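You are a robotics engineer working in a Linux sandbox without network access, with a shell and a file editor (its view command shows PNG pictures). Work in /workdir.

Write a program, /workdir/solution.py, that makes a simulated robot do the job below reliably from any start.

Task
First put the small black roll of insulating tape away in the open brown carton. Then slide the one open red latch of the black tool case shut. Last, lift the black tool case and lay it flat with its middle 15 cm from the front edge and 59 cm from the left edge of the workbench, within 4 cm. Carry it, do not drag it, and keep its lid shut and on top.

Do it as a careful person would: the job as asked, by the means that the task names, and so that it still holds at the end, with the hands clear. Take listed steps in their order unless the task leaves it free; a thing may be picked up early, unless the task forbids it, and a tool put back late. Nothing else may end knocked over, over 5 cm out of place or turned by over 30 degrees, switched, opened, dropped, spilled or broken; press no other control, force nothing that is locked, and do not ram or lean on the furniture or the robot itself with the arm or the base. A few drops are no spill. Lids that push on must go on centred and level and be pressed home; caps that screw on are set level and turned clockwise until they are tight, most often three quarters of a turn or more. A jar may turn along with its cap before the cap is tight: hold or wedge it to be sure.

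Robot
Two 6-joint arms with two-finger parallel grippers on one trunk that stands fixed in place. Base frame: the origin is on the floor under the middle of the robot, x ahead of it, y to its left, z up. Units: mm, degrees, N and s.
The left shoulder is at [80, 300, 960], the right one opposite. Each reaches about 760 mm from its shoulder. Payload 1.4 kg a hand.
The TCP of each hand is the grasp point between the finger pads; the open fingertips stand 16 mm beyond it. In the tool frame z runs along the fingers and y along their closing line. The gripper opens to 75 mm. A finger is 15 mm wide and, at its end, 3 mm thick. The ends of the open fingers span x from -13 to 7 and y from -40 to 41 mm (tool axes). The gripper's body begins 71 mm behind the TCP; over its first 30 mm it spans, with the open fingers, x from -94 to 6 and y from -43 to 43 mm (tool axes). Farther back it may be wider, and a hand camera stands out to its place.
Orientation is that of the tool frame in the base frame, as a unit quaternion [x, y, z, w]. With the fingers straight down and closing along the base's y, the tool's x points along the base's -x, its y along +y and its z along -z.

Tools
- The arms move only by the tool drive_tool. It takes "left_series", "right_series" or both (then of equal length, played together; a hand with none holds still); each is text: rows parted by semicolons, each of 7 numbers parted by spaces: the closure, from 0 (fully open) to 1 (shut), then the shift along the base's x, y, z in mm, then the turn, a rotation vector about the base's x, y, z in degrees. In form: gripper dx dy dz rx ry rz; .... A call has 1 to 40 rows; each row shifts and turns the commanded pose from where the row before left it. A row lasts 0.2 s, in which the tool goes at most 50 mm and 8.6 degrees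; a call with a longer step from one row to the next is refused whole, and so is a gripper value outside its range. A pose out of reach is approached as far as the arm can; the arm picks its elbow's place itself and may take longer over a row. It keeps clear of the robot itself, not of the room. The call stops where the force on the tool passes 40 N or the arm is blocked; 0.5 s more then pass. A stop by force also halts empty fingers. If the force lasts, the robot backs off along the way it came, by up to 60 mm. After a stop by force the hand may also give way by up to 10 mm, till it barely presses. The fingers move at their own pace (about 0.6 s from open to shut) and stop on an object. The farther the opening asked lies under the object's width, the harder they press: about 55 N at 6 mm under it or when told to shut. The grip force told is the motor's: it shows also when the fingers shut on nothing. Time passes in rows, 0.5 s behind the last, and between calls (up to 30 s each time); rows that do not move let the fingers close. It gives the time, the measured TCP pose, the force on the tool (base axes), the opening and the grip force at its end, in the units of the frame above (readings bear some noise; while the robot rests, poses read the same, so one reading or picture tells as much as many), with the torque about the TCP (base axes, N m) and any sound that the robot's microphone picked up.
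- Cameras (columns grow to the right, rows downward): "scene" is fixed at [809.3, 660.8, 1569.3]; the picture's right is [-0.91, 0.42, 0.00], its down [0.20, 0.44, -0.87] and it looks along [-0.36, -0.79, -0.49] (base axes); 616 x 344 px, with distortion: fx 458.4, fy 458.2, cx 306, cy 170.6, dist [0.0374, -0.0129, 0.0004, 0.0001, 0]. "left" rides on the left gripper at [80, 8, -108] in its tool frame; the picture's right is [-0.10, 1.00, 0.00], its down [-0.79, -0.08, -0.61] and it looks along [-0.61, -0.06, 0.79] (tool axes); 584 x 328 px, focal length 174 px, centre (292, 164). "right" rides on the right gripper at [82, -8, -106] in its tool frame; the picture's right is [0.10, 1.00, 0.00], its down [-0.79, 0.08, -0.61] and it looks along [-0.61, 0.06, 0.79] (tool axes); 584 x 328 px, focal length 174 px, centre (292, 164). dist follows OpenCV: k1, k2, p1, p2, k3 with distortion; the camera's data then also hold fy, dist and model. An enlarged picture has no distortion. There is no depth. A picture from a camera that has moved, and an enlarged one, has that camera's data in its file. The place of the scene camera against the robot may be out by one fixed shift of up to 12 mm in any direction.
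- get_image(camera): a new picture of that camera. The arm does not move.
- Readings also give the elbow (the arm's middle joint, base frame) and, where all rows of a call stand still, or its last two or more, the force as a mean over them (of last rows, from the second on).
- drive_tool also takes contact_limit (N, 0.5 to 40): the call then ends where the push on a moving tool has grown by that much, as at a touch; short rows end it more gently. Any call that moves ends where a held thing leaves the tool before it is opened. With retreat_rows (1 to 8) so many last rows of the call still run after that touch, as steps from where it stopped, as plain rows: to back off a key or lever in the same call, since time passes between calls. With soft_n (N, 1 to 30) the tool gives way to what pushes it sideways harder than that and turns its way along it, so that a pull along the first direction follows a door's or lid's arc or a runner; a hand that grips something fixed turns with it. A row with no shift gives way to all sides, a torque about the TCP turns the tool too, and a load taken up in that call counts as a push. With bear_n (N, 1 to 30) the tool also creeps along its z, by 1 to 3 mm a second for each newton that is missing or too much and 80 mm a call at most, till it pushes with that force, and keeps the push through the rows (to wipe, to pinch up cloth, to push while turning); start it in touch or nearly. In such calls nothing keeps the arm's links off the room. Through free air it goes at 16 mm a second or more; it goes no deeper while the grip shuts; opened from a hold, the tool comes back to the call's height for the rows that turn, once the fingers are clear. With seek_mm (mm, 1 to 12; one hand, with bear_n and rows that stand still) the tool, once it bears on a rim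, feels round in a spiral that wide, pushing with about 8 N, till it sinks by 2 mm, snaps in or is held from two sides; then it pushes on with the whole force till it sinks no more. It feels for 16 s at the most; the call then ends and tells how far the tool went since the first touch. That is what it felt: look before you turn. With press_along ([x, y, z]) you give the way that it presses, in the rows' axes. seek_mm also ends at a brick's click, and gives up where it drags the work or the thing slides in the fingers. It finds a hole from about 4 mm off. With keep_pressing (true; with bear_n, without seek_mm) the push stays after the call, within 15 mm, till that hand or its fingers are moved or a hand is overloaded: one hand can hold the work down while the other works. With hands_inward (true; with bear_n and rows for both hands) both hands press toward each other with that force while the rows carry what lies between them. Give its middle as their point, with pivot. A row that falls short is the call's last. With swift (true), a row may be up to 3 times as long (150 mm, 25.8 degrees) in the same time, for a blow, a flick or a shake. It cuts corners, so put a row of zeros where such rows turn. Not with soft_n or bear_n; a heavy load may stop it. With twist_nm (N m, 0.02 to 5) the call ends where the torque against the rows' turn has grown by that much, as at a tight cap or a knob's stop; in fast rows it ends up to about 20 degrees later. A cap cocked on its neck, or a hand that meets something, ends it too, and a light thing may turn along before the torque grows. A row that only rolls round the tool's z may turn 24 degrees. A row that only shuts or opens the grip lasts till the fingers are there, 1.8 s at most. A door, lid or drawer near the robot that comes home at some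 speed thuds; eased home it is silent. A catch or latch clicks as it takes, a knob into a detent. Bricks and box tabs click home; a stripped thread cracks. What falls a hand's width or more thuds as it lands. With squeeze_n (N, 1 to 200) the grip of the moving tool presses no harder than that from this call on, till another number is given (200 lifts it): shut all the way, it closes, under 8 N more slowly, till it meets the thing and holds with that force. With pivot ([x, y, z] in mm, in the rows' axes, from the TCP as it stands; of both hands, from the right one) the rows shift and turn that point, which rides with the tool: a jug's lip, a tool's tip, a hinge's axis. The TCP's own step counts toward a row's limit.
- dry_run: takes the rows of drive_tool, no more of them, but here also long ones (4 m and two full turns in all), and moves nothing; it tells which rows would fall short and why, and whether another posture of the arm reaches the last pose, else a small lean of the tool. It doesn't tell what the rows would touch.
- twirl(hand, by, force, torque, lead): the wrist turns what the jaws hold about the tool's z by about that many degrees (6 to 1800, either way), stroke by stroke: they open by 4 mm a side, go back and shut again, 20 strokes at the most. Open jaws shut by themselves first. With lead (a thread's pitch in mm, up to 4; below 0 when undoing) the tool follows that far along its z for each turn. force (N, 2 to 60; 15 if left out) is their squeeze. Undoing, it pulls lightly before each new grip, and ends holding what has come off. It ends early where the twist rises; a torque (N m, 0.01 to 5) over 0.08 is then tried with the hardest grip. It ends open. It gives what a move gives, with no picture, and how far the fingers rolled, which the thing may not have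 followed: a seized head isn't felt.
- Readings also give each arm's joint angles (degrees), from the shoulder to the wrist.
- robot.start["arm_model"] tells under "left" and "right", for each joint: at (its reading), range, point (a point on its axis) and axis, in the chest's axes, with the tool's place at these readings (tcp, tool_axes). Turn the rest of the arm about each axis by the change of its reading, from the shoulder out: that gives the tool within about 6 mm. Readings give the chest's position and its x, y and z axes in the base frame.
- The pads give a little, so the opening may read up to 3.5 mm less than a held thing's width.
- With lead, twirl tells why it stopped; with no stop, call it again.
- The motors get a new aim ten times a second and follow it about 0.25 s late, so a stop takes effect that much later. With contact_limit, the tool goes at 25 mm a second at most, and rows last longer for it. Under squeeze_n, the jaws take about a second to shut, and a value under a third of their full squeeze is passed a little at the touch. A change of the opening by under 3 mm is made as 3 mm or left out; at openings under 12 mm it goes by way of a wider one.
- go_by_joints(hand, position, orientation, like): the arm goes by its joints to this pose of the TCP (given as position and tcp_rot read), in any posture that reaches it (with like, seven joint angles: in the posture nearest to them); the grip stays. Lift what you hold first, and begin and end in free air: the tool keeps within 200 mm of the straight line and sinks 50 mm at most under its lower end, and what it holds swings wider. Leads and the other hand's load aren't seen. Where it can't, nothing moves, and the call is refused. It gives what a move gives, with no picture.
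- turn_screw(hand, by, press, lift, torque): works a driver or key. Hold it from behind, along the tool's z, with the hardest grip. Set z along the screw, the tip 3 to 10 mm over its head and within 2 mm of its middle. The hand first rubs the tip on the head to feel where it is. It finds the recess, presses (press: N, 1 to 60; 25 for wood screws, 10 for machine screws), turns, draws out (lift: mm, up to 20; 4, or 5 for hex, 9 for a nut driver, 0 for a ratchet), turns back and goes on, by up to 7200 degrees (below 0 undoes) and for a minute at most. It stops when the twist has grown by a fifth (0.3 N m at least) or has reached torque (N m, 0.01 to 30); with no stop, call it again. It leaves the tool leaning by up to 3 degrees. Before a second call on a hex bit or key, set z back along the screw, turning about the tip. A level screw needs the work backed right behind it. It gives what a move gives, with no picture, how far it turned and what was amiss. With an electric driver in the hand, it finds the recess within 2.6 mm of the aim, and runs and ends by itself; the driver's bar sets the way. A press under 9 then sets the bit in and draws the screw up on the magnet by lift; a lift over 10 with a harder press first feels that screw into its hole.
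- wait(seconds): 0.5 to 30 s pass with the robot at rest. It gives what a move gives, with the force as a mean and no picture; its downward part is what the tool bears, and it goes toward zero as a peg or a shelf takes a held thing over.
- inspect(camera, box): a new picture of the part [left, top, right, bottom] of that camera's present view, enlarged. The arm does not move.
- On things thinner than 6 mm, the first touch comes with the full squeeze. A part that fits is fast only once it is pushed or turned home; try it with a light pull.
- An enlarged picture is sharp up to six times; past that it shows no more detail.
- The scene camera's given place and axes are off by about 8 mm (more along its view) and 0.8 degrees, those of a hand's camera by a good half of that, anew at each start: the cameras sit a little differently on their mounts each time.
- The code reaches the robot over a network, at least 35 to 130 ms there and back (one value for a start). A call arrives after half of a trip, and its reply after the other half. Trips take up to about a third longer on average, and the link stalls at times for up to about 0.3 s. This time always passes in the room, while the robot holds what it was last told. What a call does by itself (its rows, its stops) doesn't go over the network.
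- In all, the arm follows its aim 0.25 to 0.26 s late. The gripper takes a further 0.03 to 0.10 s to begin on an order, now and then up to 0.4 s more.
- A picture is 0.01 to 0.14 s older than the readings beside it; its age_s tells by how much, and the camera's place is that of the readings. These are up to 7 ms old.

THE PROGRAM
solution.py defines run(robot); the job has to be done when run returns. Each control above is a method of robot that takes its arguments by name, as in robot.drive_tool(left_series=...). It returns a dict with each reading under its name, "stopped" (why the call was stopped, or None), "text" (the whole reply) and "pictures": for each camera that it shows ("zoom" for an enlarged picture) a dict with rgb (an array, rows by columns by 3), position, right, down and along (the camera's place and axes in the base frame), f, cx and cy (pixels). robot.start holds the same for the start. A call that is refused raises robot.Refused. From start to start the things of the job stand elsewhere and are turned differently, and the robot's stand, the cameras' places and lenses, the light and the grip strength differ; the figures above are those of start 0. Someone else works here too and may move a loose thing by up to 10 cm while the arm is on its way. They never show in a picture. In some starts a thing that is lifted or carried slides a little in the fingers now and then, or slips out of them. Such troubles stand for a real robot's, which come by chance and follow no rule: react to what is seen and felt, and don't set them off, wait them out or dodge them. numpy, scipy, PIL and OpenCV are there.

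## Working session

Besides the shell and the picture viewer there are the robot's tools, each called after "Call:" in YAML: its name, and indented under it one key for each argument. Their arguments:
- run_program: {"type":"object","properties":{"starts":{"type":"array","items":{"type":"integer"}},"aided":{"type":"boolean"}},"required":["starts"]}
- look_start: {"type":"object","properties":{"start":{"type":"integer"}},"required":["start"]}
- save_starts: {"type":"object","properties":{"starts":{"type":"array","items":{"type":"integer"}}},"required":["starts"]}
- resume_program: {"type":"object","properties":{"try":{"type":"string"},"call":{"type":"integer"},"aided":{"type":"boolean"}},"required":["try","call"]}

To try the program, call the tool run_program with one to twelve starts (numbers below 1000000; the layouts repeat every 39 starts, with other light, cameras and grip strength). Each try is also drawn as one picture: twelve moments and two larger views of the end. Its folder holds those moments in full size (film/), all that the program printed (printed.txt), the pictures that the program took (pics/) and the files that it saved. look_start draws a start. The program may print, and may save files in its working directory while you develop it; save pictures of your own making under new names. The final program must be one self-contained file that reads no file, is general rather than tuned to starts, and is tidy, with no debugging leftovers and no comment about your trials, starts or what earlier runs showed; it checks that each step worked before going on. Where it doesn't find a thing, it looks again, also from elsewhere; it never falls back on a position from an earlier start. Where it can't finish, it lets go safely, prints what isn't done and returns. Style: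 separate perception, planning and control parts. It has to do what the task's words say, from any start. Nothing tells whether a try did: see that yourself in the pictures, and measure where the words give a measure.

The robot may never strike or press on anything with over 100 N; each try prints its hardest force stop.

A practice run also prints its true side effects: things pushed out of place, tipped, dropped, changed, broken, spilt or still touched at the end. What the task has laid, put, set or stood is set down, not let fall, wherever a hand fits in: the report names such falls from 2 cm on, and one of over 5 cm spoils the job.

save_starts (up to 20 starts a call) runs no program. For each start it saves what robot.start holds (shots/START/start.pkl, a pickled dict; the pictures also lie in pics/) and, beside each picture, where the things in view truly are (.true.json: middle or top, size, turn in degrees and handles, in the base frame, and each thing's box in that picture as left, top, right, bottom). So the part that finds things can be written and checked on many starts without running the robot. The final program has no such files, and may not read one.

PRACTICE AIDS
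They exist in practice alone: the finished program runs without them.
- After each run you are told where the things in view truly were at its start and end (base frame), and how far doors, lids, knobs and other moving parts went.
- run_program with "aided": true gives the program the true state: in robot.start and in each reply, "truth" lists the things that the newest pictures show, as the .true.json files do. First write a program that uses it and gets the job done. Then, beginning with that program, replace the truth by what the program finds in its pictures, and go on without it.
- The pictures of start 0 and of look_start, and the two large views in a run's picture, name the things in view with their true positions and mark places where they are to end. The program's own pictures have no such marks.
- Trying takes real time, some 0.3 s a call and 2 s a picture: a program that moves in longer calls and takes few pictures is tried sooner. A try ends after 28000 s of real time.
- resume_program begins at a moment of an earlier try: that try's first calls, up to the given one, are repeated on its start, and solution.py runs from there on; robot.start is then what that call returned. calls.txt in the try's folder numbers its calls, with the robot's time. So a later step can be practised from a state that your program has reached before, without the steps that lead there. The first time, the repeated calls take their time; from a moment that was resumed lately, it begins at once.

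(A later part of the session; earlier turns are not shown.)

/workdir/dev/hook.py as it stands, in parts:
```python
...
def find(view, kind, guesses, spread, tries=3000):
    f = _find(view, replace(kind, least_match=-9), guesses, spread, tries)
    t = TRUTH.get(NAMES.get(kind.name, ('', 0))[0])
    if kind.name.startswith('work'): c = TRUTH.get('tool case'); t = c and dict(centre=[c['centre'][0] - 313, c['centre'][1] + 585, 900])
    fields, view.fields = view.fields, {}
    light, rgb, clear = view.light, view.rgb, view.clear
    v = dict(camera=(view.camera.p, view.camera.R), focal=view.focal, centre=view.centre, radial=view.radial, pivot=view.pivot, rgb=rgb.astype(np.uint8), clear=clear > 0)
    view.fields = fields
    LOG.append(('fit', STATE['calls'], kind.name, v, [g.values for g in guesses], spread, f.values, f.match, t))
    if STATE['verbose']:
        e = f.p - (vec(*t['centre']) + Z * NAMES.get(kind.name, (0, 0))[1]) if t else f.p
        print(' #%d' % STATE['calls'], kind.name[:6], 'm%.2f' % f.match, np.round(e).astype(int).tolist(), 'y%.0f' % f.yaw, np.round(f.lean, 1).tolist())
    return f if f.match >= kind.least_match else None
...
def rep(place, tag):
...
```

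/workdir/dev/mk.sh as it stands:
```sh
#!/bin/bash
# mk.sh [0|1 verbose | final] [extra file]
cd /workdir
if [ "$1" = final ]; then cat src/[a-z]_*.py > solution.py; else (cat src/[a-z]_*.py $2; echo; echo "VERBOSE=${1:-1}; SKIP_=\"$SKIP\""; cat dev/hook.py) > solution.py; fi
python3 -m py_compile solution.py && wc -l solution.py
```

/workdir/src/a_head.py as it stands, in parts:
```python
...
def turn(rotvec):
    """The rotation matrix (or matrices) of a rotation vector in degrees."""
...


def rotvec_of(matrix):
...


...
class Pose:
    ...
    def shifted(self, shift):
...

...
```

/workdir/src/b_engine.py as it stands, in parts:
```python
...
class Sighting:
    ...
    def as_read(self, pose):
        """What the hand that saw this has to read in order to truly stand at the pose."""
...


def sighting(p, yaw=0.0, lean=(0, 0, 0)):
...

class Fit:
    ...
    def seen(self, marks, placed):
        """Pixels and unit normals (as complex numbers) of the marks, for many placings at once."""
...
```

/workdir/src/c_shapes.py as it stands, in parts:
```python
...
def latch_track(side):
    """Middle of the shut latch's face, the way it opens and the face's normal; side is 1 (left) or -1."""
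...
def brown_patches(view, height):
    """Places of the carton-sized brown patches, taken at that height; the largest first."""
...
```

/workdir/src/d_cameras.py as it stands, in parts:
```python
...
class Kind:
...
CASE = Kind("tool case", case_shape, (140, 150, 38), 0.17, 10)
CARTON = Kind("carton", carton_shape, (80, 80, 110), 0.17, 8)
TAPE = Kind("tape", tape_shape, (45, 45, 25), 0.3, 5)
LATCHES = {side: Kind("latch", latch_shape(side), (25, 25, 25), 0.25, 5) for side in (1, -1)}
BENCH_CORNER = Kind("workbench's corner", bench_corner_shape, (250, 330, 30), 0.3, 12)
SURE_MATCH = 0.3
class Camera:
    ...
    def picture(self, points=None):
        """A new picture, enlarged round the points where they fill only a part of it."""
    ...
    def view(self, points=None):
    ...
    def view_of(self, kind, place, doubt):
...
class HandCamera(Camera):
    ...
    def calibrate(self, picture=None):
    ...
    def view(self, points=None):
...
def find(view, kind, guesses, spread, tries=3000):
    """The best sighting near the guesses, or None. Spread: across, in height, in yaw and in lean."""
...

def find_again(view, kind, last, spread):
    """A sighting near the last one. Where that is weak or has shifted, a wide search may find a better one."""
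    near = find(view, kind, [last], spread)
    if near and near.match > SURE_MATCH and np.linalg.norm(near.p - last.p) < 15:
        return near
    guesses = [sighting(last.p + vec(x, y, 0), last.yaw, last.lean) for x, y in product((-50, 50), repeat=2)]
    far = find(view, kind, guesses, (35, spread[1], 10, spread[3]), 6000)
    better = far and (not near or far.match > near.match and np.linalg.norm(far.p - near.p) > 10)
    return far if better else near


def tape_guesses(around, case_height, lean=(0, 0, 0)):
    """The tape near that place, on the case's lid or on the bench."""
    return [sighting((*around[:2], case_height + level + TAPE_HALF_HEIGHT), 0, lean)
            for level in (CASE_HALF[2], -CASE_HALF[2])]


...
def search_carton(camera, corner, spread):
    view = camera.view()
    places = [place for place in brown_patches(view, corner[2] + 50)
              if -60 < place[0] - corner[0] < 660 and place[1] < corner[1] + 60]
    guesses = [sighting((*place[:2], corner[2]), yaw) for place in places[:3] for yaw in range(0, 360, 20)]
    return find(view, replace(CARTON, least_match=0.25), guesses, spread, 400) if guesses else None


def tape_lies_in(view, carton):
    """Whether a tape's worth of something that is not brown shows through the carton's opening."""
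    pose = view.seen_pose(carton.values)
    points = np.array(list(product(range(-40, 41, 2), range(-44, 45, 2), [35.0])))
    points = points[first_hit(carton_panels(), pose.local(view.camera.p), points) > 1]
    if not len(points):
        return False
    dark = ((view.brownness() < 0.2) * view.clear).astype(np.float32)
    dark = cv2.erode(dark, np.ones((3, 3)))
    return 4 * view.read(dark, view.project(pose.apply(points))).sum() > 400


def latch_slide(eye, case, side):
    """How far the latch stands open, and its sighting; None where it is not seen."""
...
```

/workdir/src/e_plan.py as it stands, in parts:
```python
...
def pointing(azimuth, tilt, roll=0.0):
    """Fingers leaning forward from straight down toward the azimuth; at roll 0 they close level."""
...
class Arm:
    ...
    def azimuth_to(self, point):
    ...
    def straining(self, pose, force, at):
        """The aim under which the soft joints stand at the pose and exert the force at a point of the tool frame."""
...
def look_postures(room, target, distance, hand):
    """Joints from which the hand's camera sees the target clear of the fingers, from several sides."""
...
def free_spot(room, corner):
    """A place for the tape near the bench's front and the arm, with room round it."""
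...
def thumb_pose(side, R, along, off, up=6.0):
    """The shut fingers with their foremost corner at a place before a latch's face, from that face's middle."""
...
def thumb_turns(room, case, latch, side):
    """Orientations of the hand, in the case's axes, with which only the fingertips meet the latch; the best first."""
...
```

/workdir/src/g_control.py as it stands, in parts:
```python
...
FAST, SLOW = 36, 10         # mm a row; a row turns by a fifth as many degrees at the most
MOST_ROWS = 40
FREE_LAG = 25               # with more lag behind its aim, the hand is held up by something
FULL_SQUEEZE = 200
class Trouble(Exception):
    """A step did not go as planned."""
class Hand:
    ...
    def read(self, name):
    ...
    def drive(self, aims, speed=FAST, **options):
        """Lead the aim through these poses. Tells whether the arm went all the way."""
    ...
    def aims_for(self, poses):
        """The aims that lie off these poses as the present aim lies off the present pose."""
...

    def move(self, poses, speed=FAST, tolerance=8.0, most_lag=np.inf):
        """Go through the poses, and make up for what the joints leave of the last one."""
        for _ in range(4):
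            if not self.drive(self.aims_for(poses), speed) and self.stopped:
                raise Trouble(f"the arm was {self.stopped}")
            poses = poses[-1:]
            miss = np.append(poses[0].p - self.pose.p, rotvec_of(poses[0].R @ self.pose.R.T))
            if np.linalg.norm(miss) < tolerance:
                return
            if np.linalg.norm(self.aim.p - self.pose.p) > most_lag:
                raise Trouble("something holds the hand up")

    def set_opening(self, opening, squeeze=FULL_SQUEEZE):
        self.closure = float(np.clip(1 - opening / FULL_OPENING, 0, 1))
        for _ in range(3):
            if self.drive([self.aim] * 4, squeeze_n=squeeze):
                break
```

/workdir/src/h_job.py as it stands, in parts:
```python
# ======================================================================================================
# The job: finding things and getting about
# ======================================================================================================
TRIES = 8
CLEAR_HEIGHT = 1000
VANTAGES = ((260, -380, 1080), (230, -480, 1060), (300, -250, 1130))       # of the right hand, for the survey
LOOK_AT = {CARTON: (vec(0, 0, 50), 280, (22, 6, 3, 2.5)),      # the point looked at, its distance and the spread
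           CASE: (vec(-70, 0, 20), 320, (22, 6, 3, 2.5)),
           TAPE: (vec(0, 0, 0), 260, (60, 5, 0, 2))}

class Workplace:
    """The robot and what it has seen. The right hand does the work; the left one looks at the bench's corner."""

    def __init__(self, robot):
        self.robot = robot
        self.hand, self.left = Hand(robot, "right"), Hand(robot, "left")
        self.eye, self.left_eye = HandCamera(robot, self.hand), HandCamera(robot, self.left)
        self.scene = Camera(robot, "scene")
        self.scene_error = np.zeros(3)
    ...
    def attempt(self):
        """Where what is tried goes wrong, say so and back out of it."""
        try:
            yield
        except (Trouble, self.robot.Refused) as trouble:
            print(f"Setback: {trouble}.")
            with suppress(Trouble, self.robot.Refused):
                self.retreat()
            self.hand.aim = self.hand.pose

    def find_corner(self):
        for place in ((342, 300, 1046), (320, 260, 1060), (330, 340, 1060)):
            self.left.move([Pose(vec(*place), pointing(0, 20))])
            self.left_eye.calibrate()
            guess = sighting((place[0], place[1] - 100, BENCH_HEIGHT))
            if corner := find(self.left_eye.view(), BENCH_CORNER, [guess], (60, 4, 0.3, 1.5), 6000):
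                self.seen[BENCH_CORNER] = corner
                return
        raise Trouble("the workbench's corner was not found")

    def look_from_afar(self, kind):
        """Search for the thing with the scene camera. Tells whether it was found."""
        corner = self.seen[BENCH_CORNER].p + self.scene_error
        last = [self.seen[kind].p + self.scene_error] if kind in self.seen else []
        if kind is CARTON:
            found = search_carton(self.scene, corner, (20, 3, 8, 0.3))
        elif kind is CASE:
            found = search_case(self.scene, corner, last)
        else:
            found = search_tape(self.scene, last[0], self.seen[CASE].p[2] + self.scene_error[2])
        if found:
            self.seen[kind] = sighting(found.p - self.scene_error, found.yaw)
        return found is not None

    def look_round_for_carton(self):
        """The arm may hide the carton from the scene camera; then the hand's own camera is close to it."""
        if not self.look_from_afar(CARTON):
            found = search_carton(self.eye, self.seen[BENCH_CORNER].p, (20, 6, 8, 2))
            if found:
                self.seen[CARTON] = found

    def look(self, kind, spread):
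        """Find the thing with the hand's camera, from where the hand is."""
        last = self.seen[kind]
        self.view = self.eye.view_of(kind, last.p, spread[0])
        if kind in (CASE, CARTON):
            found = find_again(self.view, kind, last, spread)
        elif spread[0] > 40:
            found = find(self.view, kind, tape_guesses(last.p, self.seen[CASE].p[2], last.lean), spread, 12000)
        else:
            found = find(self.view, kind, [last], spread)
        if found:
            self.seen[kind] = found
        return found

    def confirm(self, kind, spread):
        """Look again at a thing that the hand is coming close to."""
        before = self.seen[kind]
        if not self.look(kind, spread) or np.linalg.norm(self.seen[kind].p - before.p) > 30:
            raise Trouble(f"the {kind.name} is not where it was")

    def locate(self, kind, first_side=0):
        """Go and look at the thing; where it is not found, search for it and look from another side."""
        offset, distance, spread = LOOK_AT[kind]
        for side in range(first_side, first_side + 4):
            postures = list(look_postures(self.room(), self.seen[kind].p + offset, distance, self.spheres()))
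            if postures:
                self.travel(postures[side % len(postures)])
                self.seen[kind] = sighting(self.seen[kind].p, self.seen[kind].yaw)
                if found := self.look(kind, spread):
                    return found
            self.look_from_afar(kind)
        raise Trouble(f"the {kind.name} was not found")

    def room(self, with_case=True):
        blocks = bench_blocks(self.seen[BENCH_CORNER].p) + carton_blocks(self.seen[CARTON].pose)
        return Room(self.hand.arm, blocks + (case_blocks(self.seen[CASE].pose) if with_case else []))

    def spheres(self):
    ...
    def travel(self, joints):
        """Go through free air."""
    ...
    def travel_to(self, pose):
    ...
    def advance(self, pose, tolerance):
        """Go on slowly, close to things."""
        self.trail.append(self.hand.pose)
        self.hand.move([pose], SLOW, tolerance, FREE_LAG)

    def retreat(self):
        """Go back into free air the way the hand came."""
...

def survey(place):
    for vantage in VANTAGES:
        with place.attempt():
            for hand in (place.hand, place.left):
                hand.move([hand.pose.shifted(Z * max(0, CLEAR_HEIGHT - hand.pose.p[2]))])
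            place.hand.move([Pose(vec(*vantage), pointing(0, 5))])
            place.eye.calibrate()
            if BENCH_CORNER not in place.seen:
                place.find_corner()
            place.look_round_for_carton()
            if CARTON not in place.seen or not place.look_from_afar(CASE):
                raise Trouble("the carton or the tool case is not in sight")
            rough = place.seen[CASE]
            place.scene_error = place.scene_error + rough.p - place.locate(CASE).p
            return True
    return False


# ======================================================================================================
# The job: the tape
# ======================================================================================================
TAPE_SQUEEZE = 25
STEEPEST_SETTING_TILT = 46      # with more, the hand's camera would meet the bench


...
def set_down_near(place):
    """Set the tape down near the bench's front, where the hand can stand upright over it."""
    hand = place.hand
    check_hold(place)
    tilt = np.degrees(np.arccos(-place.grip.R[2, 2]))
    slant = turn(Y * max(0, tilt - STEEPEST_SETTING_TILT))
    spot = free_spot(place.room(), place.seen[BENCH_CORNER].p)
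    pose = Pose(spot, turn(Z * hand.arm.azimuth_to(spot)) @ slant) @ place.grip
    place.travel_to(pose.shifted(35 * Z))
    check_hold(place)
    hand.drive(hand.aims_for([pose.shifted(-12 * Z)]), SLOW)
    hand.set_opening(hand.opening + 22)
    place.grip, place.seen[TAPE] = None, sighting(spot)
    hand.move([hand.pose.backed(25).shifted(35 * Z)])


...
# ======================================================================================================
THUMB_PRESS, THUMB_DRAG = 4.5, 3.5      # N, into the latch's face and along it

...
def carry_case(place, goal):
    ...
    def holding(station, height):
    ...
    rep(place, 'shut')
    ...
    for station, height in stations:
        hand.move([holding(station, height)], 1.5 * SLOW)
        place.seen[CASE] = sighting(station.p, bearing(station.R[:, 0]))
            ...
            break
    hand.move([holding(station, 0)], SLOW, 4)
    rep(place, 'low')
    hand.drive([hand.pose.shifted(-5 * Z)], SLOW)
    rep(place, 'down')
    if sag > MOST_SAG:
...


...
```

View /workdir/pics/a.png

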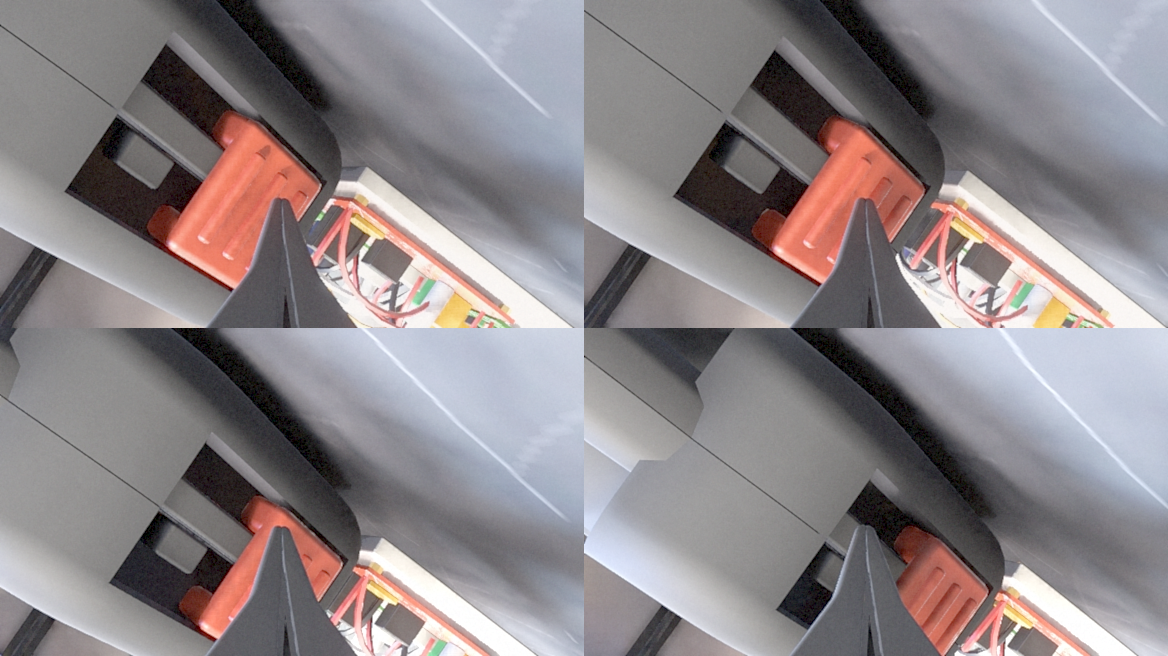

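```bash
cd /workdir; cat > dev/ed.py <<'E'
def sub(p,a,b):
    p='/workdir/src/'+p; s=open(p).read(); assert s.count(a)==1,(p,a,s.count(a)); open(p,'w').write(s.replace(a,b))
def between(p,a,b,new):
    p='/workdir/src/'+p; s=open(p).read(); i=s.index(a); j=s.index(b,i) if b else len(s); open(p,'w').write(s[:i]+new+s[j:])
E
python3 - <<'E'
exec(open('/workdir/dev/ed.py').read())
p='d_cameras.py'
between(p,'def find_again','def tape_guesses','''def find_widely(view, kind, last, height_spread, lean_spread):
    """The carton or the case, wherever it may have been moved to from its last sighting."""
    if kind is CARTON:
        places = [place for place in brown_patches(view, last.p[2] + 50) if np.linalg.norm(place - last.p) < 250]
        return find_carton_at(view, places, last.p[2], (20, height_spread, 8, lean_spread), last.lean)
    guesses = [sighting(last.p + vec(x, y, 0), last.yaw, last.lean) for x, y in product((-50, 50), repeat=2)]
    return find(view, kind, guesses, (35, height_spread, 10, lean_spread), 6000)


def find_again(view, kind, last, spread):
    """A sighting near the last one. Where that is weak or has shifted, a wide search may find a better one."""
    near = find(view, kind, [last], spread)
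    if near and near.match > SURE_MATCH and np.linalg.norm(near.p - last.p) < 15:
        return near
    far = find_widely(view, kind, last, spread[1], spread[3])
    better = far and (not near or far.match > near.match and np.abs(far.values - near.values).max() > 10)
    return far if better else near


def find_carton_at(view, places, height, spread, lean=(0, 0, 0)):
    guesses = [sighting((*place[:2], height), yaw, lean) for place in places[:3] for yaw in range(0, 360, 20)]
    return find(view, CARTON, guesses, spread, 400) if guesses else None


''')
between(p,'    guesses = [sighting((*place[:2], corner[2]), yaw) for place in places[:3]','def tape_lies_in','''    return find_carton_at(view, places, corner[2], spread)


''')
sub(p,'CARTON = Kind("carton", carton_shape, (80, 80, 110), 0.17, 8)','CARTON = Kind("carton", carton_shape, (110, 110, 130), 0.21, 8)')
p='g_control.py'
between(p,'    def move(','    def set_opening','''    def move(self, poses, speed=FAST, tolerance=8.0, most_lag=FREE_LAG):
        """Go through the poses, and make up for what the joints leave of the last one."""
        for _ in range(4):
            if not self.drive(self.aims_for(poses), speed) and self.stopped:
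                raise Trouble(f"the arm was {self.stopped}")
            poses = poses[-1:]
            miss = np.append(poses[0].p - self.pose.p, rotvec_of(poses[0].R @ self.pose.R.T))
            if np.linalg.norm(miss) < tolerance:
                return
            if np.linalg.norm(self.aim.p - self.pose.p) > most_lag:
                self.drive([self.pose], SLOW)
                raise Trouble("something holds the hand up")

''')
sub(p,"FREE_LAG = 25               # with more lag behind its aim, the hand is held up by something","FREE_LAG = 40               # with more lag behind its aim, the hand is held up by something")
p='h_job.py'
sub(p,"            self.hand.aim = self.hand.pose\n","")
sub(p,"self.hand.move([pose], SLOW, tolerance, FREE_LAG)","self.hand.move([pose], SLOW, tolerance, 25)")
between(p,'    def find_corner','    def look_from_afar','''    def find_corner(self):
        """Look at the bench's corner with the left hand, and take that hand out of the scene camera's way again."""
        left, home = self.left, self.left.pose
        above = rise_clear(left)
        for place in CORNER_VANTAGES:
            left.move([Pose(vec(*place), pointing(0, 20))])
            self.left_eye.calibrate()
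            guess = sighting((place[0], place[1] - 100, BENCH_HEIGHT))
            if corner := find(self.left_eye.view(), BENCH_CORNER, [guess], (60, 4, 0.3, 1.5), 6000):
                self.seen[BENCH_CORNER] = corner
                left.move([above, home])
                return
        raise Trouble("the workbench's corner was not found")

''')
between(p,'    def look_round_for_carton','    def confirm','''    def look(self, kind, spread):
        """Find the thing with the hand's camera, from where the hand is."""
        last = self.seen[kind]
        self.view = self.eye.view_of(kind, last.p, spread[0])
        if kind in (CASE, CARTON):
            found = find_again(self.view, kind, last, spread)
        elif spread[0] > 40:
            found = find(self.view, kind, tape_guesses(last.p, self.seen[CASE].p[2], last.lean), spread, 12000)
        else:
            found = find(self.view, kind, [last], spread)
        if found:
            self.seen[kind] = found
        return found

''')
between(p,'    def locate','    def room','''    def locate(self, kind, first_side=0):
        """Go and look at the thing till it is seen where it was expected; else search for it and change sides."""
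        offset, distance, spread = LOOK_AT[kind]
        for side in range(first_side, first_side + 5):
            expected = self.seen[kind] = sighting(self.seen[kind].p, self.seen[kind].yaw)
            postures = list(look_postures(self.room(), expected.p + offset, distance, self.spheres()))
            if postures:
                self.travel(postures[side % len(postures)])
            found = self.look(kind, spread)
            if not found:
                self.look_from_afar(kind)
            elif kind is TAPE or np.linalg.norm(found.p - expected.p) < 50:
                return found
        raise Trouble(f"the {kind.name} was not found")

''')
between(p,'def survey','# =====','''def survey(place):
    """Find the bench's corner, the carton and the case. Where the arm hides them, it goes elsewhere."""
    for vantage in VANTAGES:
        with place.attempt():
            if BENCH_CORNER not in place.seen:
                place.find_corner()
            for kind in (CARTON, CASE):
                if kind not in place.seen:
                    place.look_from_afar(kind)
            rise_clear(place.hand)
            place.eye.calibrate()
            if CARTON not in place.seen or CASE not in place.seen:
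                place.hand.move([Pose(vec(*vantage), pointing(0, 25))])
                place.eye.calibrate()
                if found := search_carton(place.eye, place.seen[BENCH_CORNER].p, (20, 6, 8, 2)):
                    place.seen.setdefault(CARTON, found)
                continue
            rough = place.seen[CASE]
            place.scene_error = rough.p - place.locate(CASE).p
            return True
    return False


''')
sub(p,'''class Workplace:''','''def rise_clear(hand):
    pose = hand.pose.shifted(Z * max(0, CLEAR_HEIGHT - hand.pose.p[2]))
    hand.move([pose])
    return pose


class Workplace:''')
between(p,'VANTAGES = ','LOOK_AT','''CORNER_VANTAGES = ((342, 300, 1046), (320, 260, 1060), (330, 340, 1060))        # of the left hand
VANTAGES = ((280, -380, 1080), (250, -480, 1060), (320, -250, 1120), (280, -380, 1080))
''')
sub(p,'''    slant = turn(Y * max(0, tilt - STEEPEST_SETTING_TILT))
    spot = free_spot(place.room(), place.seen[BENCH_CORNER].p)
    pose = Pose(spot, turn(Z * hand.arm.azimuth_to(spot)) @ slant) @ place.grip
''','''    slant = max(0, tilt - STEEPEST_SETTING_TILT)
    spot = free_spot(place.room(), place.seen[BENCH_CORNER].p)
    R = turn(Z * hand.arm.azimuth_to(spot)) @ turn(Y * slant)
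    pose = Pose(spot + Z * TAPE_RADIUS * np.sin(np.radians(slant)), R) @ place.grip
''')
sub(p,"hand.aims_for([pose.shifted(-12 * Z)]), SLOW)","hand.aims_for([pose.shifted(-7 * Z)]), SLOW / 2)")
between(p,'THUMB_PRESS, THUMB_DRAG','# ======================================================================================================\n# The job: the case','''THUMB_PRESS, THUMB_DRAG, MOST_DRAG = 6.0, 5.0, 11.0     # N, into the latch's face and along it


def shut_latch(place):
    """Push the open latch till it is seen shut. Without a click, it is pushed a second time."""
    sides, viewpoint, pushes = (1, -1), 0, 0
    for _ in range(TRIES):
        with place.attempt():
            case = place.locate(CASE, viewpoint)
            found = {side: seen for side in sides if (seen := latch_slide(place.eye, case, side))}
            side = max(found, key=lambda side: found[side][0], default=None)
            shut_below = 8 if place.hand.clicks or not pushes else 3 if pushes > 1 else -np.inf
            if side and found[side][0] > shut_below:
                sides, (slide, place.seen[LATCHES[side]]) = (side,), found[side]
                push_latch(place, side, max(slide, 0), THUMB_PRESS + min(pushes, 3))
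                pushes += 1
            elif len(found) == len(sides):
                return True
            else:
                viewpoint += 2
    return False


def push_latch(place, side, slide, press):
    """Slide the latch by friction, as with a thumb. The aim follows the fingertips, so that the forces stay."""
    hand, kind = place.hand, LATCHES[side]
    R = next(thumb_turns(place.room(False), place.seen[CASE], place.seen[kind], side), None)
    if R is None:
        raise Trouble("there is no room for the hand at the latch")

    def thumb(*at):
        return place.seen[kind].as_read(place.seen[kind].pose @ thumb_pose(side, R, *at))

    hand.set_opening(0, 20)
    place.travel_to(thumb(6, 25, 45))
    for at, spread in ((THUMB_NEAR, (9, 7, 0.5, 1.5)), ((6, 2), (3, 3, 0.5, 0.7))):
        place.confirm(kind, spread)
        place.advance(thumb(*at), 3)
    _, way, normal = (place.seen[kind].pose.R @ part for part in latch_track(side))
    touch = thumb(6, -3).shifted(Z * (hand.aim.p - hand.pose.p)[2])
    hand.drive([hand.arm.straining(touch, -press * normal, 16 * Z)], SLOW)
    touch = touch.shifted(normal * ((hand.pose.p - touch.p) @ normal))
    start, clicks, gone, drag = hand.pose.p, hand.clicks, 0.0, THUMB_DRAG
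    while hand.clicks == clicks and gone < slide + 12 and drag <= MOST_DRAG and not hand.stopped:
        hand.drive([hand.arm.straining(touch.shifted(-gone * way), -press * normal - drag * way, 16 * Z)], SLOW)
        before, gone = gone, max(gone, (start - hand.pose.p) @ way)
        lat(place, start, way, normal, drag)
        drag += gone - before < 3
    hand.drive([Pose(hand.pose.p + 8 * normal, touch.R)])
    place.trail = [thumb(-10, 25, 45)]
    place.retreat()


''')
sub(p,"hand.move([holding(station, height)], 1.5 * SLOW)","hand.move([holding(station, height)], 1.5 * SLOW, most_lag=np.inf)")
sub(p,'''    hand.move([holding(station, 0)], SLOW, 4)
    rep(place, 'low')
    hand.drive([hand.pose.shifted(-5 * Z)], SLOW)
''','''    hand.move([holding(station, 0)], SLOW, 4, np.inf)
    rep(place, 'low')
    hand.drive([Pose(hand.pose.p - 4 * Z, turn(3 * Y) @ hand.pose.R)], SLOW)
''')
E
cat >> dev/hook.py <<'E'
def lat(place, start, way, normal, drag):
    if not TRUTH or not STATE['verbose']: return
    h = place.hand; place.eye.picture(); d = h.pose.p - start
    print('  %d:%.0f,%.0f,%.0f s%.0f' % (drag, d @ way, d @ normal, d[2], TRUTH['left case latch']['now']), end='')
E
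sed -i "s/    if STATE\['verbose'\]:/    if STATE['verbose'] == 1:/" dev/hook.py
SKIP="stow_tape move_case" dev/mk.sh 2
```

```text
1649 solution.py
```

Call:
run_program:
  starts: [21,12,7]
  aided: true

```text
start 21: the program ran to its end; ended at 98 s after 60 calls; force stops 0; side effects: none; picture: runs/036_start21/film.png
truly, at the start (base frame, mm): insulating tape roll middle [720.0, -420.0, 984.0], turned -90.0 degrees; small carton middle [447.0, -116.0, 934.0], turned 179.0 degrees; left case latch middle [611.0, -258.0, 938.0], slid to 26.0 (shut 0.0, open 26.0); tool case middle [713.0, -385.0, 919.0], turned -90.0 degrees; workbench top top [730.0, -660.0, 900.0], turned -90.0 degrees; back carton flap middle [446.0, -180.0, 1001.0], turned to -0.0 degrees (shut -100.0, open 104.0); side carton flap middle [400.0, -115.0, 986.0], turned to 0.0 degrees (shut -130.0, open 80.0); cable scrap middle [672.0, 471.0, 904.0], turned -50.0 degrees; right case latch middle [598.0, -489.0, 938.0], slid to 0.0 (shut 0.0, open 26.0); cable scrap middle [733.0, 490.0, 904.0], turned -90.0 degrees; tool case lid middle [715.0, -385.0, 962.0], turned to -0.0 degrees (shut 0.0, open 175.0)
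truly, at the end (base frame, mm): insulating tape roll middle [720.0, -422.0, 984.0], turned -89.0 degrees; small carton middle [447.0, -116.0, 934.0], turned 179.0 degrees; left case latch middle [597.0, -285.0, 938.0], slid to -0.0 (shut 0.0, open 26.0); tool case middle [713.0, -387.0, 919.0], turned -89.0 degrees; workbench top top [730.0, -660.0, 900.0], turned -90.0 degrees; right case latch middle [600.0, -494.0, 938.0], slid to 0.0 (shut 0.0, open 26.0); back carton flap middle [446.0, -180.0, 1001.0], turned to -0.0 degrees (shut -100.0, open 104.0); tool case lid middle [715.0, -388.0, 962.0], turned to -0.0 degrees (shut 0.0, open 175.0); side carton flap middle [400.0, -115.0, 986.0], turned to 0.0 degrees (shut -130.0, open 80.0); flux pen middle [691.0, -601.0, 910.0], turned 138.0 degrees; flux pen cap middle [686.0, -633.0, 910.0], turned 99.0 degrees; cordless drill middle [850.0, -597.0, 1040.0], turned -123.0 degrees; lamp upper arm middle [880.0, -391.0, 1316.0], turned to -0.0 degrees (shut -30.0, open 50.0); wired control panel middle [746.0, -83.0, 922.0], turned -90.0 degrees; ball bearing middle [730.0, -686.0, 905.0], turned -90.0 degrees; drill battery middle [838.0, -597.0, 922.0], turned -123.0 degrees
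truly, parts that move: left case latch slides from 0 (shut) to 26 (open) mm: 26 at the start, -0 to 26 on the way, -0 at the end; back carton flap turns from -100 (shut) to 104 (open) degrees: -0 at the start, -0 to -0 on the way, -0 at the end; side carton flap turns from -130 (shut) to 80 (open) degrees: 0 at the start, 0 to 0 on the way, 0 at the end; right case latch slides from 0 (shut) to 26 (open) mm: 0 at the start, 0 to 0 on the way, 0 at the end; tool case lid turns from 0 (shut) to 175 (open) degrees: -0 at the start, -0 to -0 on the way, -0 at the end; lamp upper arm turns from -30 (shut) to 50 (open) degrees: -0 at the start, -0 to -0 on the way, -0 at the end; lamp lower arm turns from -3 (shut) to 45 (open) degrees: -0 at the start, -0 to -0 on the way, -0 at the end; lamp swivel turns from -100 (shut) to 5 (open) degrees: -0 at the start, -0 to -0 on the way, -0 at the end
  5:-8,-1,-4 s26  5:-13,-2,-7 s26  5:-29,-10,-8 s25  5:-38,-10,-9 s25  5:-4,-1,-1 s24  5:-4,-1,-0 s24  6:-15,-2,-4 s14 #53 heard click
  6:-29,-2,-4 s-0Done.

start 12: the program ran to its end; ended at 105 s after 55 calls; force stops 0; side effects: none; picture: runs/036_start12/film.png
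truly, at the start (base frame, mm): insulating tape roll middle [670.0, -470.0, 984.0], turned -90.0 degrees; small carton middle [447.0, -114.0, 934.0], turned 64.0 degrees; left case latch middle [561.0, -308.0, 938.0], slid to 26.0 (shut 0.0, open 26.0); tool case middle [663.0, -435.0, 919.0], turned -90.0 degrees; workbench top top [680.0, -710.0, 900.0], turned -90.0 degrees; back carton flap middle [389.0, -86.0, 1001.0], turned to -0.0 degrees (shut -100.0, open 104.0); cable scrap middle [622.0, 421.0, 904.0], turned -50.0 degrees; side carton flap middle [467.0, -72.0, 986.0], turned to 0.0 degrees (shut -130.0, open 80.0); cable scrap middle [683.0, 440.0, 904.0], turned -90.0 degrees; right case latch middle [548.0, -539.0, 938.0], slid to 0.0 (shut 0.0, open 26.0); tool case lid middle [665.0, -435.0, 962.0], turned to -0.0 degrees (shut 0.0, open 175.0); wired control panel middle [696.0, -133.0, 922.0], turned -90.0 degrees
truly, at the end (base frame, mm): insulating tape roll middle [671.0, -471.0, 984.0], turned -90.0 degrees; small carton middle [447.0, -114.0, 934.0], turned 64.0 degrees; left case latch middle [549.0, -333.0, 938.0], slid to -0.0 (shut 0.0, open 26.0); tool case middle [664.0, -437.0, 919.0], turned -90.0 degrees; workbench top top [680.0, -710.0, 900.0], turned -90.0 degrees; right case latch middle [550.0, -541.0, 938.0], slid to 0.0 (shut 0.0, open 26.0); tool case lid middle [666.0, -437.0, 962.0], turned to -0.0 degrees (shut 0.0, open 175.0); cable scrap middle [622.0, 421.0, 904.0], turned -50.0 degrees; cable scrap middle [683.0, 440.0, 904.0], turned -90.0 degrees; flux pen middle [641.0, -651.0, 910.0], turned 138.0 degrees; back carton flap middle [389.0, -86.0, 1001.0], turned to -0.0 degrees (shut -100.0, open 104.0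); side carton flap middle [467.0, -72.0, 986.0], turned to 0.0 degrees (shut -130.0, open 80.0); flux pen cap middle [636.0, -683.0, 910.0], turned 99.0 degrees; cordless drill middle [800.0, -647.0, 1040.0], turned -123.0 degrees; lamp upper arm middle [830.0, -441.0, 1316.0], turned to -0.0 degrees (shut -30.0, open 50.0); wired control panel middle [696.0, -133.0, 922.0], turned -90.0 degrees
truly, parts that move: left case latch slides from 0 (shut) to 26 (open) mm: 26 at the start, -0 to 26 on the way, -0 at the end; back carton flap turns from -100 (shut) to 104 (open) degrees: -0 at the start, -0 to -0 on the way, -0 at the end; side carton flap turns from -130 (shut) to 80 (open) degrees: 0 at the start, 0 to 0 on the way, 0 at the end; right case latch slides from 0 (shut) to 26 (open) mm: 0 at the start, 0 to 0 on the way, 0 at the end; tool case lid turns from 0 (shut) to 175 (open) degrees: -0 at the start, -0 to -0 on the way, -0 at the end; lamp upper arm turns from -30 (shut) to 50 (open) degrees: -0 at the start, -0 to -0 on the way, -0 at the end; lamp lower arm turns from -3 (shut) to 45 (open) degrees: -0 at the start, -0 to -0 on the way, -0 at the end; lamp swivel turns from -100 (shut) to 5 (open) degrees: -0 at the start, -0 to -0 on the way, -0 at the end
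  5:-12,-1,-8 s26  5:-36,-9,-12 s24  5:-49,-6,-15 s24  5:-12,-1,-7 s14 #48 heard click
  5:-26,-2,-16 s-0Done.

start 7: the program ran to its end; ended at 70 s after 42 calls; force stops 0; side effects: none; picture: runs/036_start7/film.png
truly, at the start (base frame, mm): insulating tape roll middle [620.0, -470.0, 984.0], turned -90.0 degrees; small carton middle [366.0, -192.0, 934.0], turned 30.0 degrees; left case latch middle [511.0, -308.0, 938.0], slid to 26.0 (shut 0.0, open 26.0); tool case middle [613.0, -435.0, 919.0], turned -90.0 degrees; workbench top top [630.0, -710.0, 900.0], turned -90.0 degrees; right case latch middle [498.0, -539.0, 938.0], slid to 0.0 (shut 0.0, open 26.0); brass spacer middle [354.0, -222.0, 914.0], turned 30.0 degrees; brass spacer middle [364.0, -193.0, 914.0], turned 50.0 degrees; cable scrap middle [572.0, 421.0, 904.0], turned -50.0 degrees; back carton flap middle [334.0, -136.0, 1001.0], turned to -0.0 degrees (shut -100.0, open 104.0); side carton flap middle [406.0, -169.0, 986.0], turned to 0.0 degrees (shut -130.0, open 80.0); cable scrap middle [633.0, 440.0, 904.0], turned -90.0 degrees; tool case lid middle [615.0, -435.0, 962.0], turned to -0.0 degrees (shut 0.0, open 175.0); flux pen middle [591.0, -651.0, 910.0], turned 138.0 degrees; flux pen cap middle [586.0, -683.0, 910.0], turned 99.0 degrees
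truly, at the end (base frame, mm): insulating tape roll middle [621.0, -471.0, 984.0], turned -90.0 degrees; small carton middle [366.0, -192.0, 934.0], turned 30.0 degrees; left case latch middle [499.0, -331.0, 938.0], slid to -0.0 (shut 0.0, open 26.0); tool case middle [614.0, -436.0, 919.0], turned -90.0 degrees; workbench top top [630.0, -710.0, 900.0], turned -90.0 degrees; tool case lid middle [616.0, -436.0, 962.0], turned to -0.0 degrees (shut 0.0, open 175.0); right case latch middle [499.0, -540.0, 938.0], slid to 0.0 (shut 0.0, open 26.0); side carton flap middle [406.0, -169.0, 986.0], turned to 0.0 degrees (shut -130.0, open 80.0); brass spacer middle [354.0, -222.0, 914.0], turned 30.0 degrees; cable scrap middle [572.0, 421.0, 904.0], turned -50.0 degrees; brass spacer middle [364.0, -193.0, 914.0], turned 50.0 degrees; back carton flap middle [334.0, -136.0, 1001.0], turned to -0.0 degrees (shut -100.0, open 104.0); flux pen middle [591.0, -651.0, 910.0], turned 138.0 degrees; lamp upper arm middle [780.0, -441.0, 1316.0], turned to -0.0 degrees (shut -30.0, open 50.0); flux pen cap middle [586.0, -683.0, 910.0], turned 99.0 degrees; cordless drill middle [750.0, -647.0, 1040.0], turned -123.0 degrees
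truly, parts that move: left case latch slides from 0 (shut) to 26 (open) mm: 26 at the start, -0 to 26 on the way, -0 at the end; right case latch slides from 0 (shut) to 26 (open) mm: 0 at the start, 0 to 0 on the way, 0 at the end; back carton flap turns from -100 (shut) to 104 (open) degrees: -0 at the start, -0 to -0 on the way, -0 at the end; side carton flap turns from -130 (shut) to 80 (open) degrees: 0 at the start, 0 to 0 on the way, 0 at the end; tool case lid turns from 0 (shut) to 175 (open) degrees: -0 at the start, -0 to -0 on the way, -0 at the end; lamp lower arm turns from -3 (shut) to 45 (open) degrees: -0 at the start, -0 to -0 on the way, -0 at the end; lamp upper arm turns from -30 (shut) to 50 (open) degrees: -0 at the start, -0 to -0 on the way, -0 at the end
  5:-3,-1,-0 s25  6:-4,-2,-0 s25  7:-6,-2,-0 s22  8:-14,-2,-0 s15  8:-25,-2,-0 s2 #36 heard click
  8:-29,-3,-0 s-0Done.
```

```bash
cd /workdir; ls; ls dev; wc -l src/*.py; cat dev/mk.sh; cat dev/hook.py
```

```text
__pycache__
dev
mont.py
pics
runs
shots
solution.py
src
start0
tab.py
base.py
ed.py
fing.txt
hook.py
kin.py
last.sh
lib.py
mk.sh
mo.py
pc.py
sf.py
t1.py
t10.py
t11.py
t12.py
t13.py
t14.py
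t15.py
t16.py
t17.py
t18.py
t19.py
t2.py
t20.py
t21.py
t22.py
t23.py
t24.py
t25.py
t26.py
t27.py
t28.py
t29.py
t3.py
t30.py
t31.py
t32.py
t33.py
t34.py
t35.py
t4.py
t5.py
t6.py
t7.py
t8.py
t9.py
util.py
x1.py
x2.py
x3.py
   73 src/a_head.py
  301 src/b_engine.py
  173 src/c_shapes.py
  178 src/d_cameras.py
  357 src/e_plan.py
   82 src/g_control.py
  418 src/h_job.py
 1582 total
#!/bin/bash
# mk.sh [0|1 verbose | final] [extra file]
cd /workdir
if [ "$1" = final ]; then cat src/[a-z]_*.py > solution.py; else (cat src/[a-z]_*.py $2; echo; echo "VERBOSE=${1:-1}; SKIP_=\"$SKIP\""; cat dev/hook.py) > solution.py; fi
python3 -m py_compile solution.py && wc -l solution.py


# ---------------- development hook ----------------
import pickle
np.set_printoptions(suppress=True, precision=1, linewidth=200)
SKIP = SKIP_; LOG = []; TRUTH = {}; STATE = {'calls': 0, 'verbose': VERBOSE}
ST0={'arm_model': {'left': {'at': [0.05, 26.5, 0.0, 92.86, 61.26, 90.39, -0.3], 'range': [[-148.0, 173.0], [-88.0, 118.0], [0.0, 0.0], [2.0, 175.0], [-88.0, 88.0], [2.0, 178.0], [-118.0, 118.0]], 'point': [[60.0, 300.0, -40.9], [80.0, 300.0, 0.0], [80.0, 300.0, 0.0], [197.8, 299.9, 236.3], [440.7, 299.7, 168.4], [479.4, 299.7, 94.0], [439.5, 299.9, 59.1]], 'axis': [[0.0, 0.0, -1.0], [0.0008, 1.0, 0.0], [0.0, 0.0, 0.0], [0.0008, 1.0, 0.0], [0.0008, 1.0, 0.0], [0.9999, -0.0008, -0.011], [0.011, -0.0067, 0.9999]], 'slides': [False, False, False, False, False, False, False], 'tcp': [394.1, 301.1, -71.4], 'tool_axes': [[-0.9999, 0.0061, 0.011], [0.0062, 1.0, 0.0067], [-0.011, 0.0067, -0.9999]]}, 'right': {'at': [0.26, 7.95, 0.0, 118.43, 53.65, 89.81, -0.27], 'range': [[-148.0, 173.0], [-88.0, 118.0], [0.0, 0.0], [2.0, 175.0], [-88.0, 88.0], [2.0, 178.0], [-118.0, 118.0]], 'point': [[60.0, -300.0, -40.9], [80.0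, -299.9, 0.0], [80.0, -299.9, 0.0], [116.5, -299.7, 261.5], [349.4, -298.7, 164.5], [388.8, -298.5, 90.4], [349.3, -298.6, 55.2]], 'axis': [[0.0, 0.0, 1.0], [-0.0046, 1.0, 0.0], [0.0, 0.0, 0.0], [-0.0046, 1.0, 0.0], [-0.0046, 1.0, 0.0], [-1.0, -0.0046, 0.0005], [-0.0005, 0.0033, -1.0]], 'slides': [False, False, False, False, False, False, False], 'tcp': [305.2, -298.5, -75.8], 'tool_axes': [[-1.0, -0.0092, 0.0005], [-0.0092, 1.0, 0.0033], [-0.0005, 0.0033, -1.0]]}}, 'chest axes': [[1.0, 0.0, 0.0], [0.0, 1.0, 0.0], [0.0, 0.0, 1.0]], 'chest position': [0.1, 0.0, 960.1]}
class Spy:
    def __init__(s, robot):
        s._r = robot; s.start = robot.start; s.Refused = robot.Refused; s._t(robot.start)
        if len(s.start.get('pictures', {})) < 3:
            s.drive_tool(right_series='0 0 0 0 0 0 0')
            pics = {c: s.get_image(camera=c)['pictures'][c] for c in ('left', 'right', 'scene')}
            s.start = {**ST0, **s.start, **s.wait(seconds=0.5), 'pictures': pics}
    def _t(s, r):
        for t in r.get('truth', []): TRUTH[t['name']] = t
    def __getattr__(s, n):
        f = getattr(s._r, n)
        def g(**k):
            r = f(**k); STATE['calls'] += 1; s._t(r)
            pics = {c: dict(p, rgb=cv2.imencode('.png', np.asarray(p['rgb']))[1]) for c, p in r.get('pictures', {}).items()}
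            LOG.append(('call', STATE['calls'], n, k, dict(r, pictures=pics)))
            if r.get('stopped') or any('reach' in a for a in r):
                print(' #%d' % STATE['calls'], (r.get('stopped') or 'out of reach')[:70], r.get('right_ft_force'))
            for a, b in r.items():
                if 'sound' in a or 'hear' in a or 'micro' in a: print(' #%d' % STATE['calls'], a, str(b)[:60])
            return r
        return g
NAMES = {'latch': ('left case latch', 0), 'tool case': ('tool case', 19), 'carton': ('small carton', -34), 'tape': ('insulating tape roll', 0)}
_find = find
def find(view, kind, guesses, spread, tries=3000):
    f = _find(view, replace(kind, least_match=-9), guesses, spread, tries)
    t = TRUTH.get(NAMES.get(kind.name, ('', 0))[0])
    if kind.name.startswith('work'): c = TRUTH.get('tool case'); t = c and dict(centre=[c['centre'][0] - 313, c['centre'][1] + 585, 900])
    fields, view.fields = view.fields, {}
    light, rgb, clear = view.light, view.rgb, view.clear
    v = dict(camera=(view.camera.p, view.camera.R), focal=view.focal, centre=view.centre, radial=view.radial, pivot=view.pivot, rgb=rgb.astype(np.uint8), clear=clear > 0)
    view.fields = fields
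    LOG.append(('fit', STATE['calls'], kind.name, v, [g.values for g in guesses], spread, f.values, f.match, t))
    if STATE['verbose'] == 1:
        e = f.p - (vec(*t['centre']) + Z * NAMES.get(kind.name, (0, 0))[1]) if t else f.p
        print(' #%d' % STATE['calls'], kind.name[:6], 'm%.2f' % f.match, np.round(e).astype(int).tolist(), 'y%.0f' % f.yaw, np.round(f.lean, 1).tolist())
    return f if f.match >= kind.least_match else None
def snap(place, name='insulating tape roll', r=70):
    h = place.hand
    place.scene.picture(h.pose.p + place.scene_error + box_corners(-vec(r, r, r / 2), vec(r, r, r / 2))); place.eye.picture()
    t = TRUTH.get(name, {})
    print(' #%d snap' % STATE['calls'], np.round(h.pose.p).astype(int).tolist(), 'w', h.opening, 'F', np.round(h.read('ft_force')).astype(int).tolist(), t.get('centre'), t.get('tilt', t.get('now')), (TRUTH['tool case']['centre'], TRUTH['tool case']['yaw']) if 'latch' in name else '')
def rep(place, tag):
    h = place.hand
    if not TRUTH: return
    place.scene.picture(h.pose.p + vec(127, -43, 7) + place.scene_error + box_corners(-vec(190, 190, 50), vec(190, 190, 50)))
    t = TRUTH['tool case']; g = TRUTH.get('left case latch', {}).get('centre', [0] * 3)[2], TRUTH['tool case lid']['pivot'][2], t['handles'][0][2]
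    print(' #%d' % STATE['calls'], tag, *np.round((h.pose.p - vec(*t['handles'][0])) @ turn(Z * (t['yaw'] + 90))).astype(int), 'h%.0f' % np.degrees(np.arccos(-h.pose.R[2, 2])), 'w%.1f' % h.opening, *np.int_(t['centre']), 'y%d t%d' % (t['yaw'] + 90, t['tilt']), 'BF', *(np.int_(g) - 938)[1:], 'lag%.0f' % (h.arm.nearest(h.aim, h.joints)[0] - h.joints)[3])
_run = run
STEPS = [s for s in STEPS if s[0].__name__ not in SKIP]
def run(robot):
    try:
        _run(Spy(robot))
    finally:
        pickle.dump(LOG, open('log.pkl', 'wb'))
def lat(place, start, way, normal, drag):
    if not TRUTH or not STATE['verbose']: return
    h = place.hand; place.eye.picture(); d = h.pose.p - start
    print('  %d:%.0f,%.0f,%.0f s%.0f' % (drag, d @ way, d @ normal, d[2], TRUTH['left case latch']['now']), end='')
```

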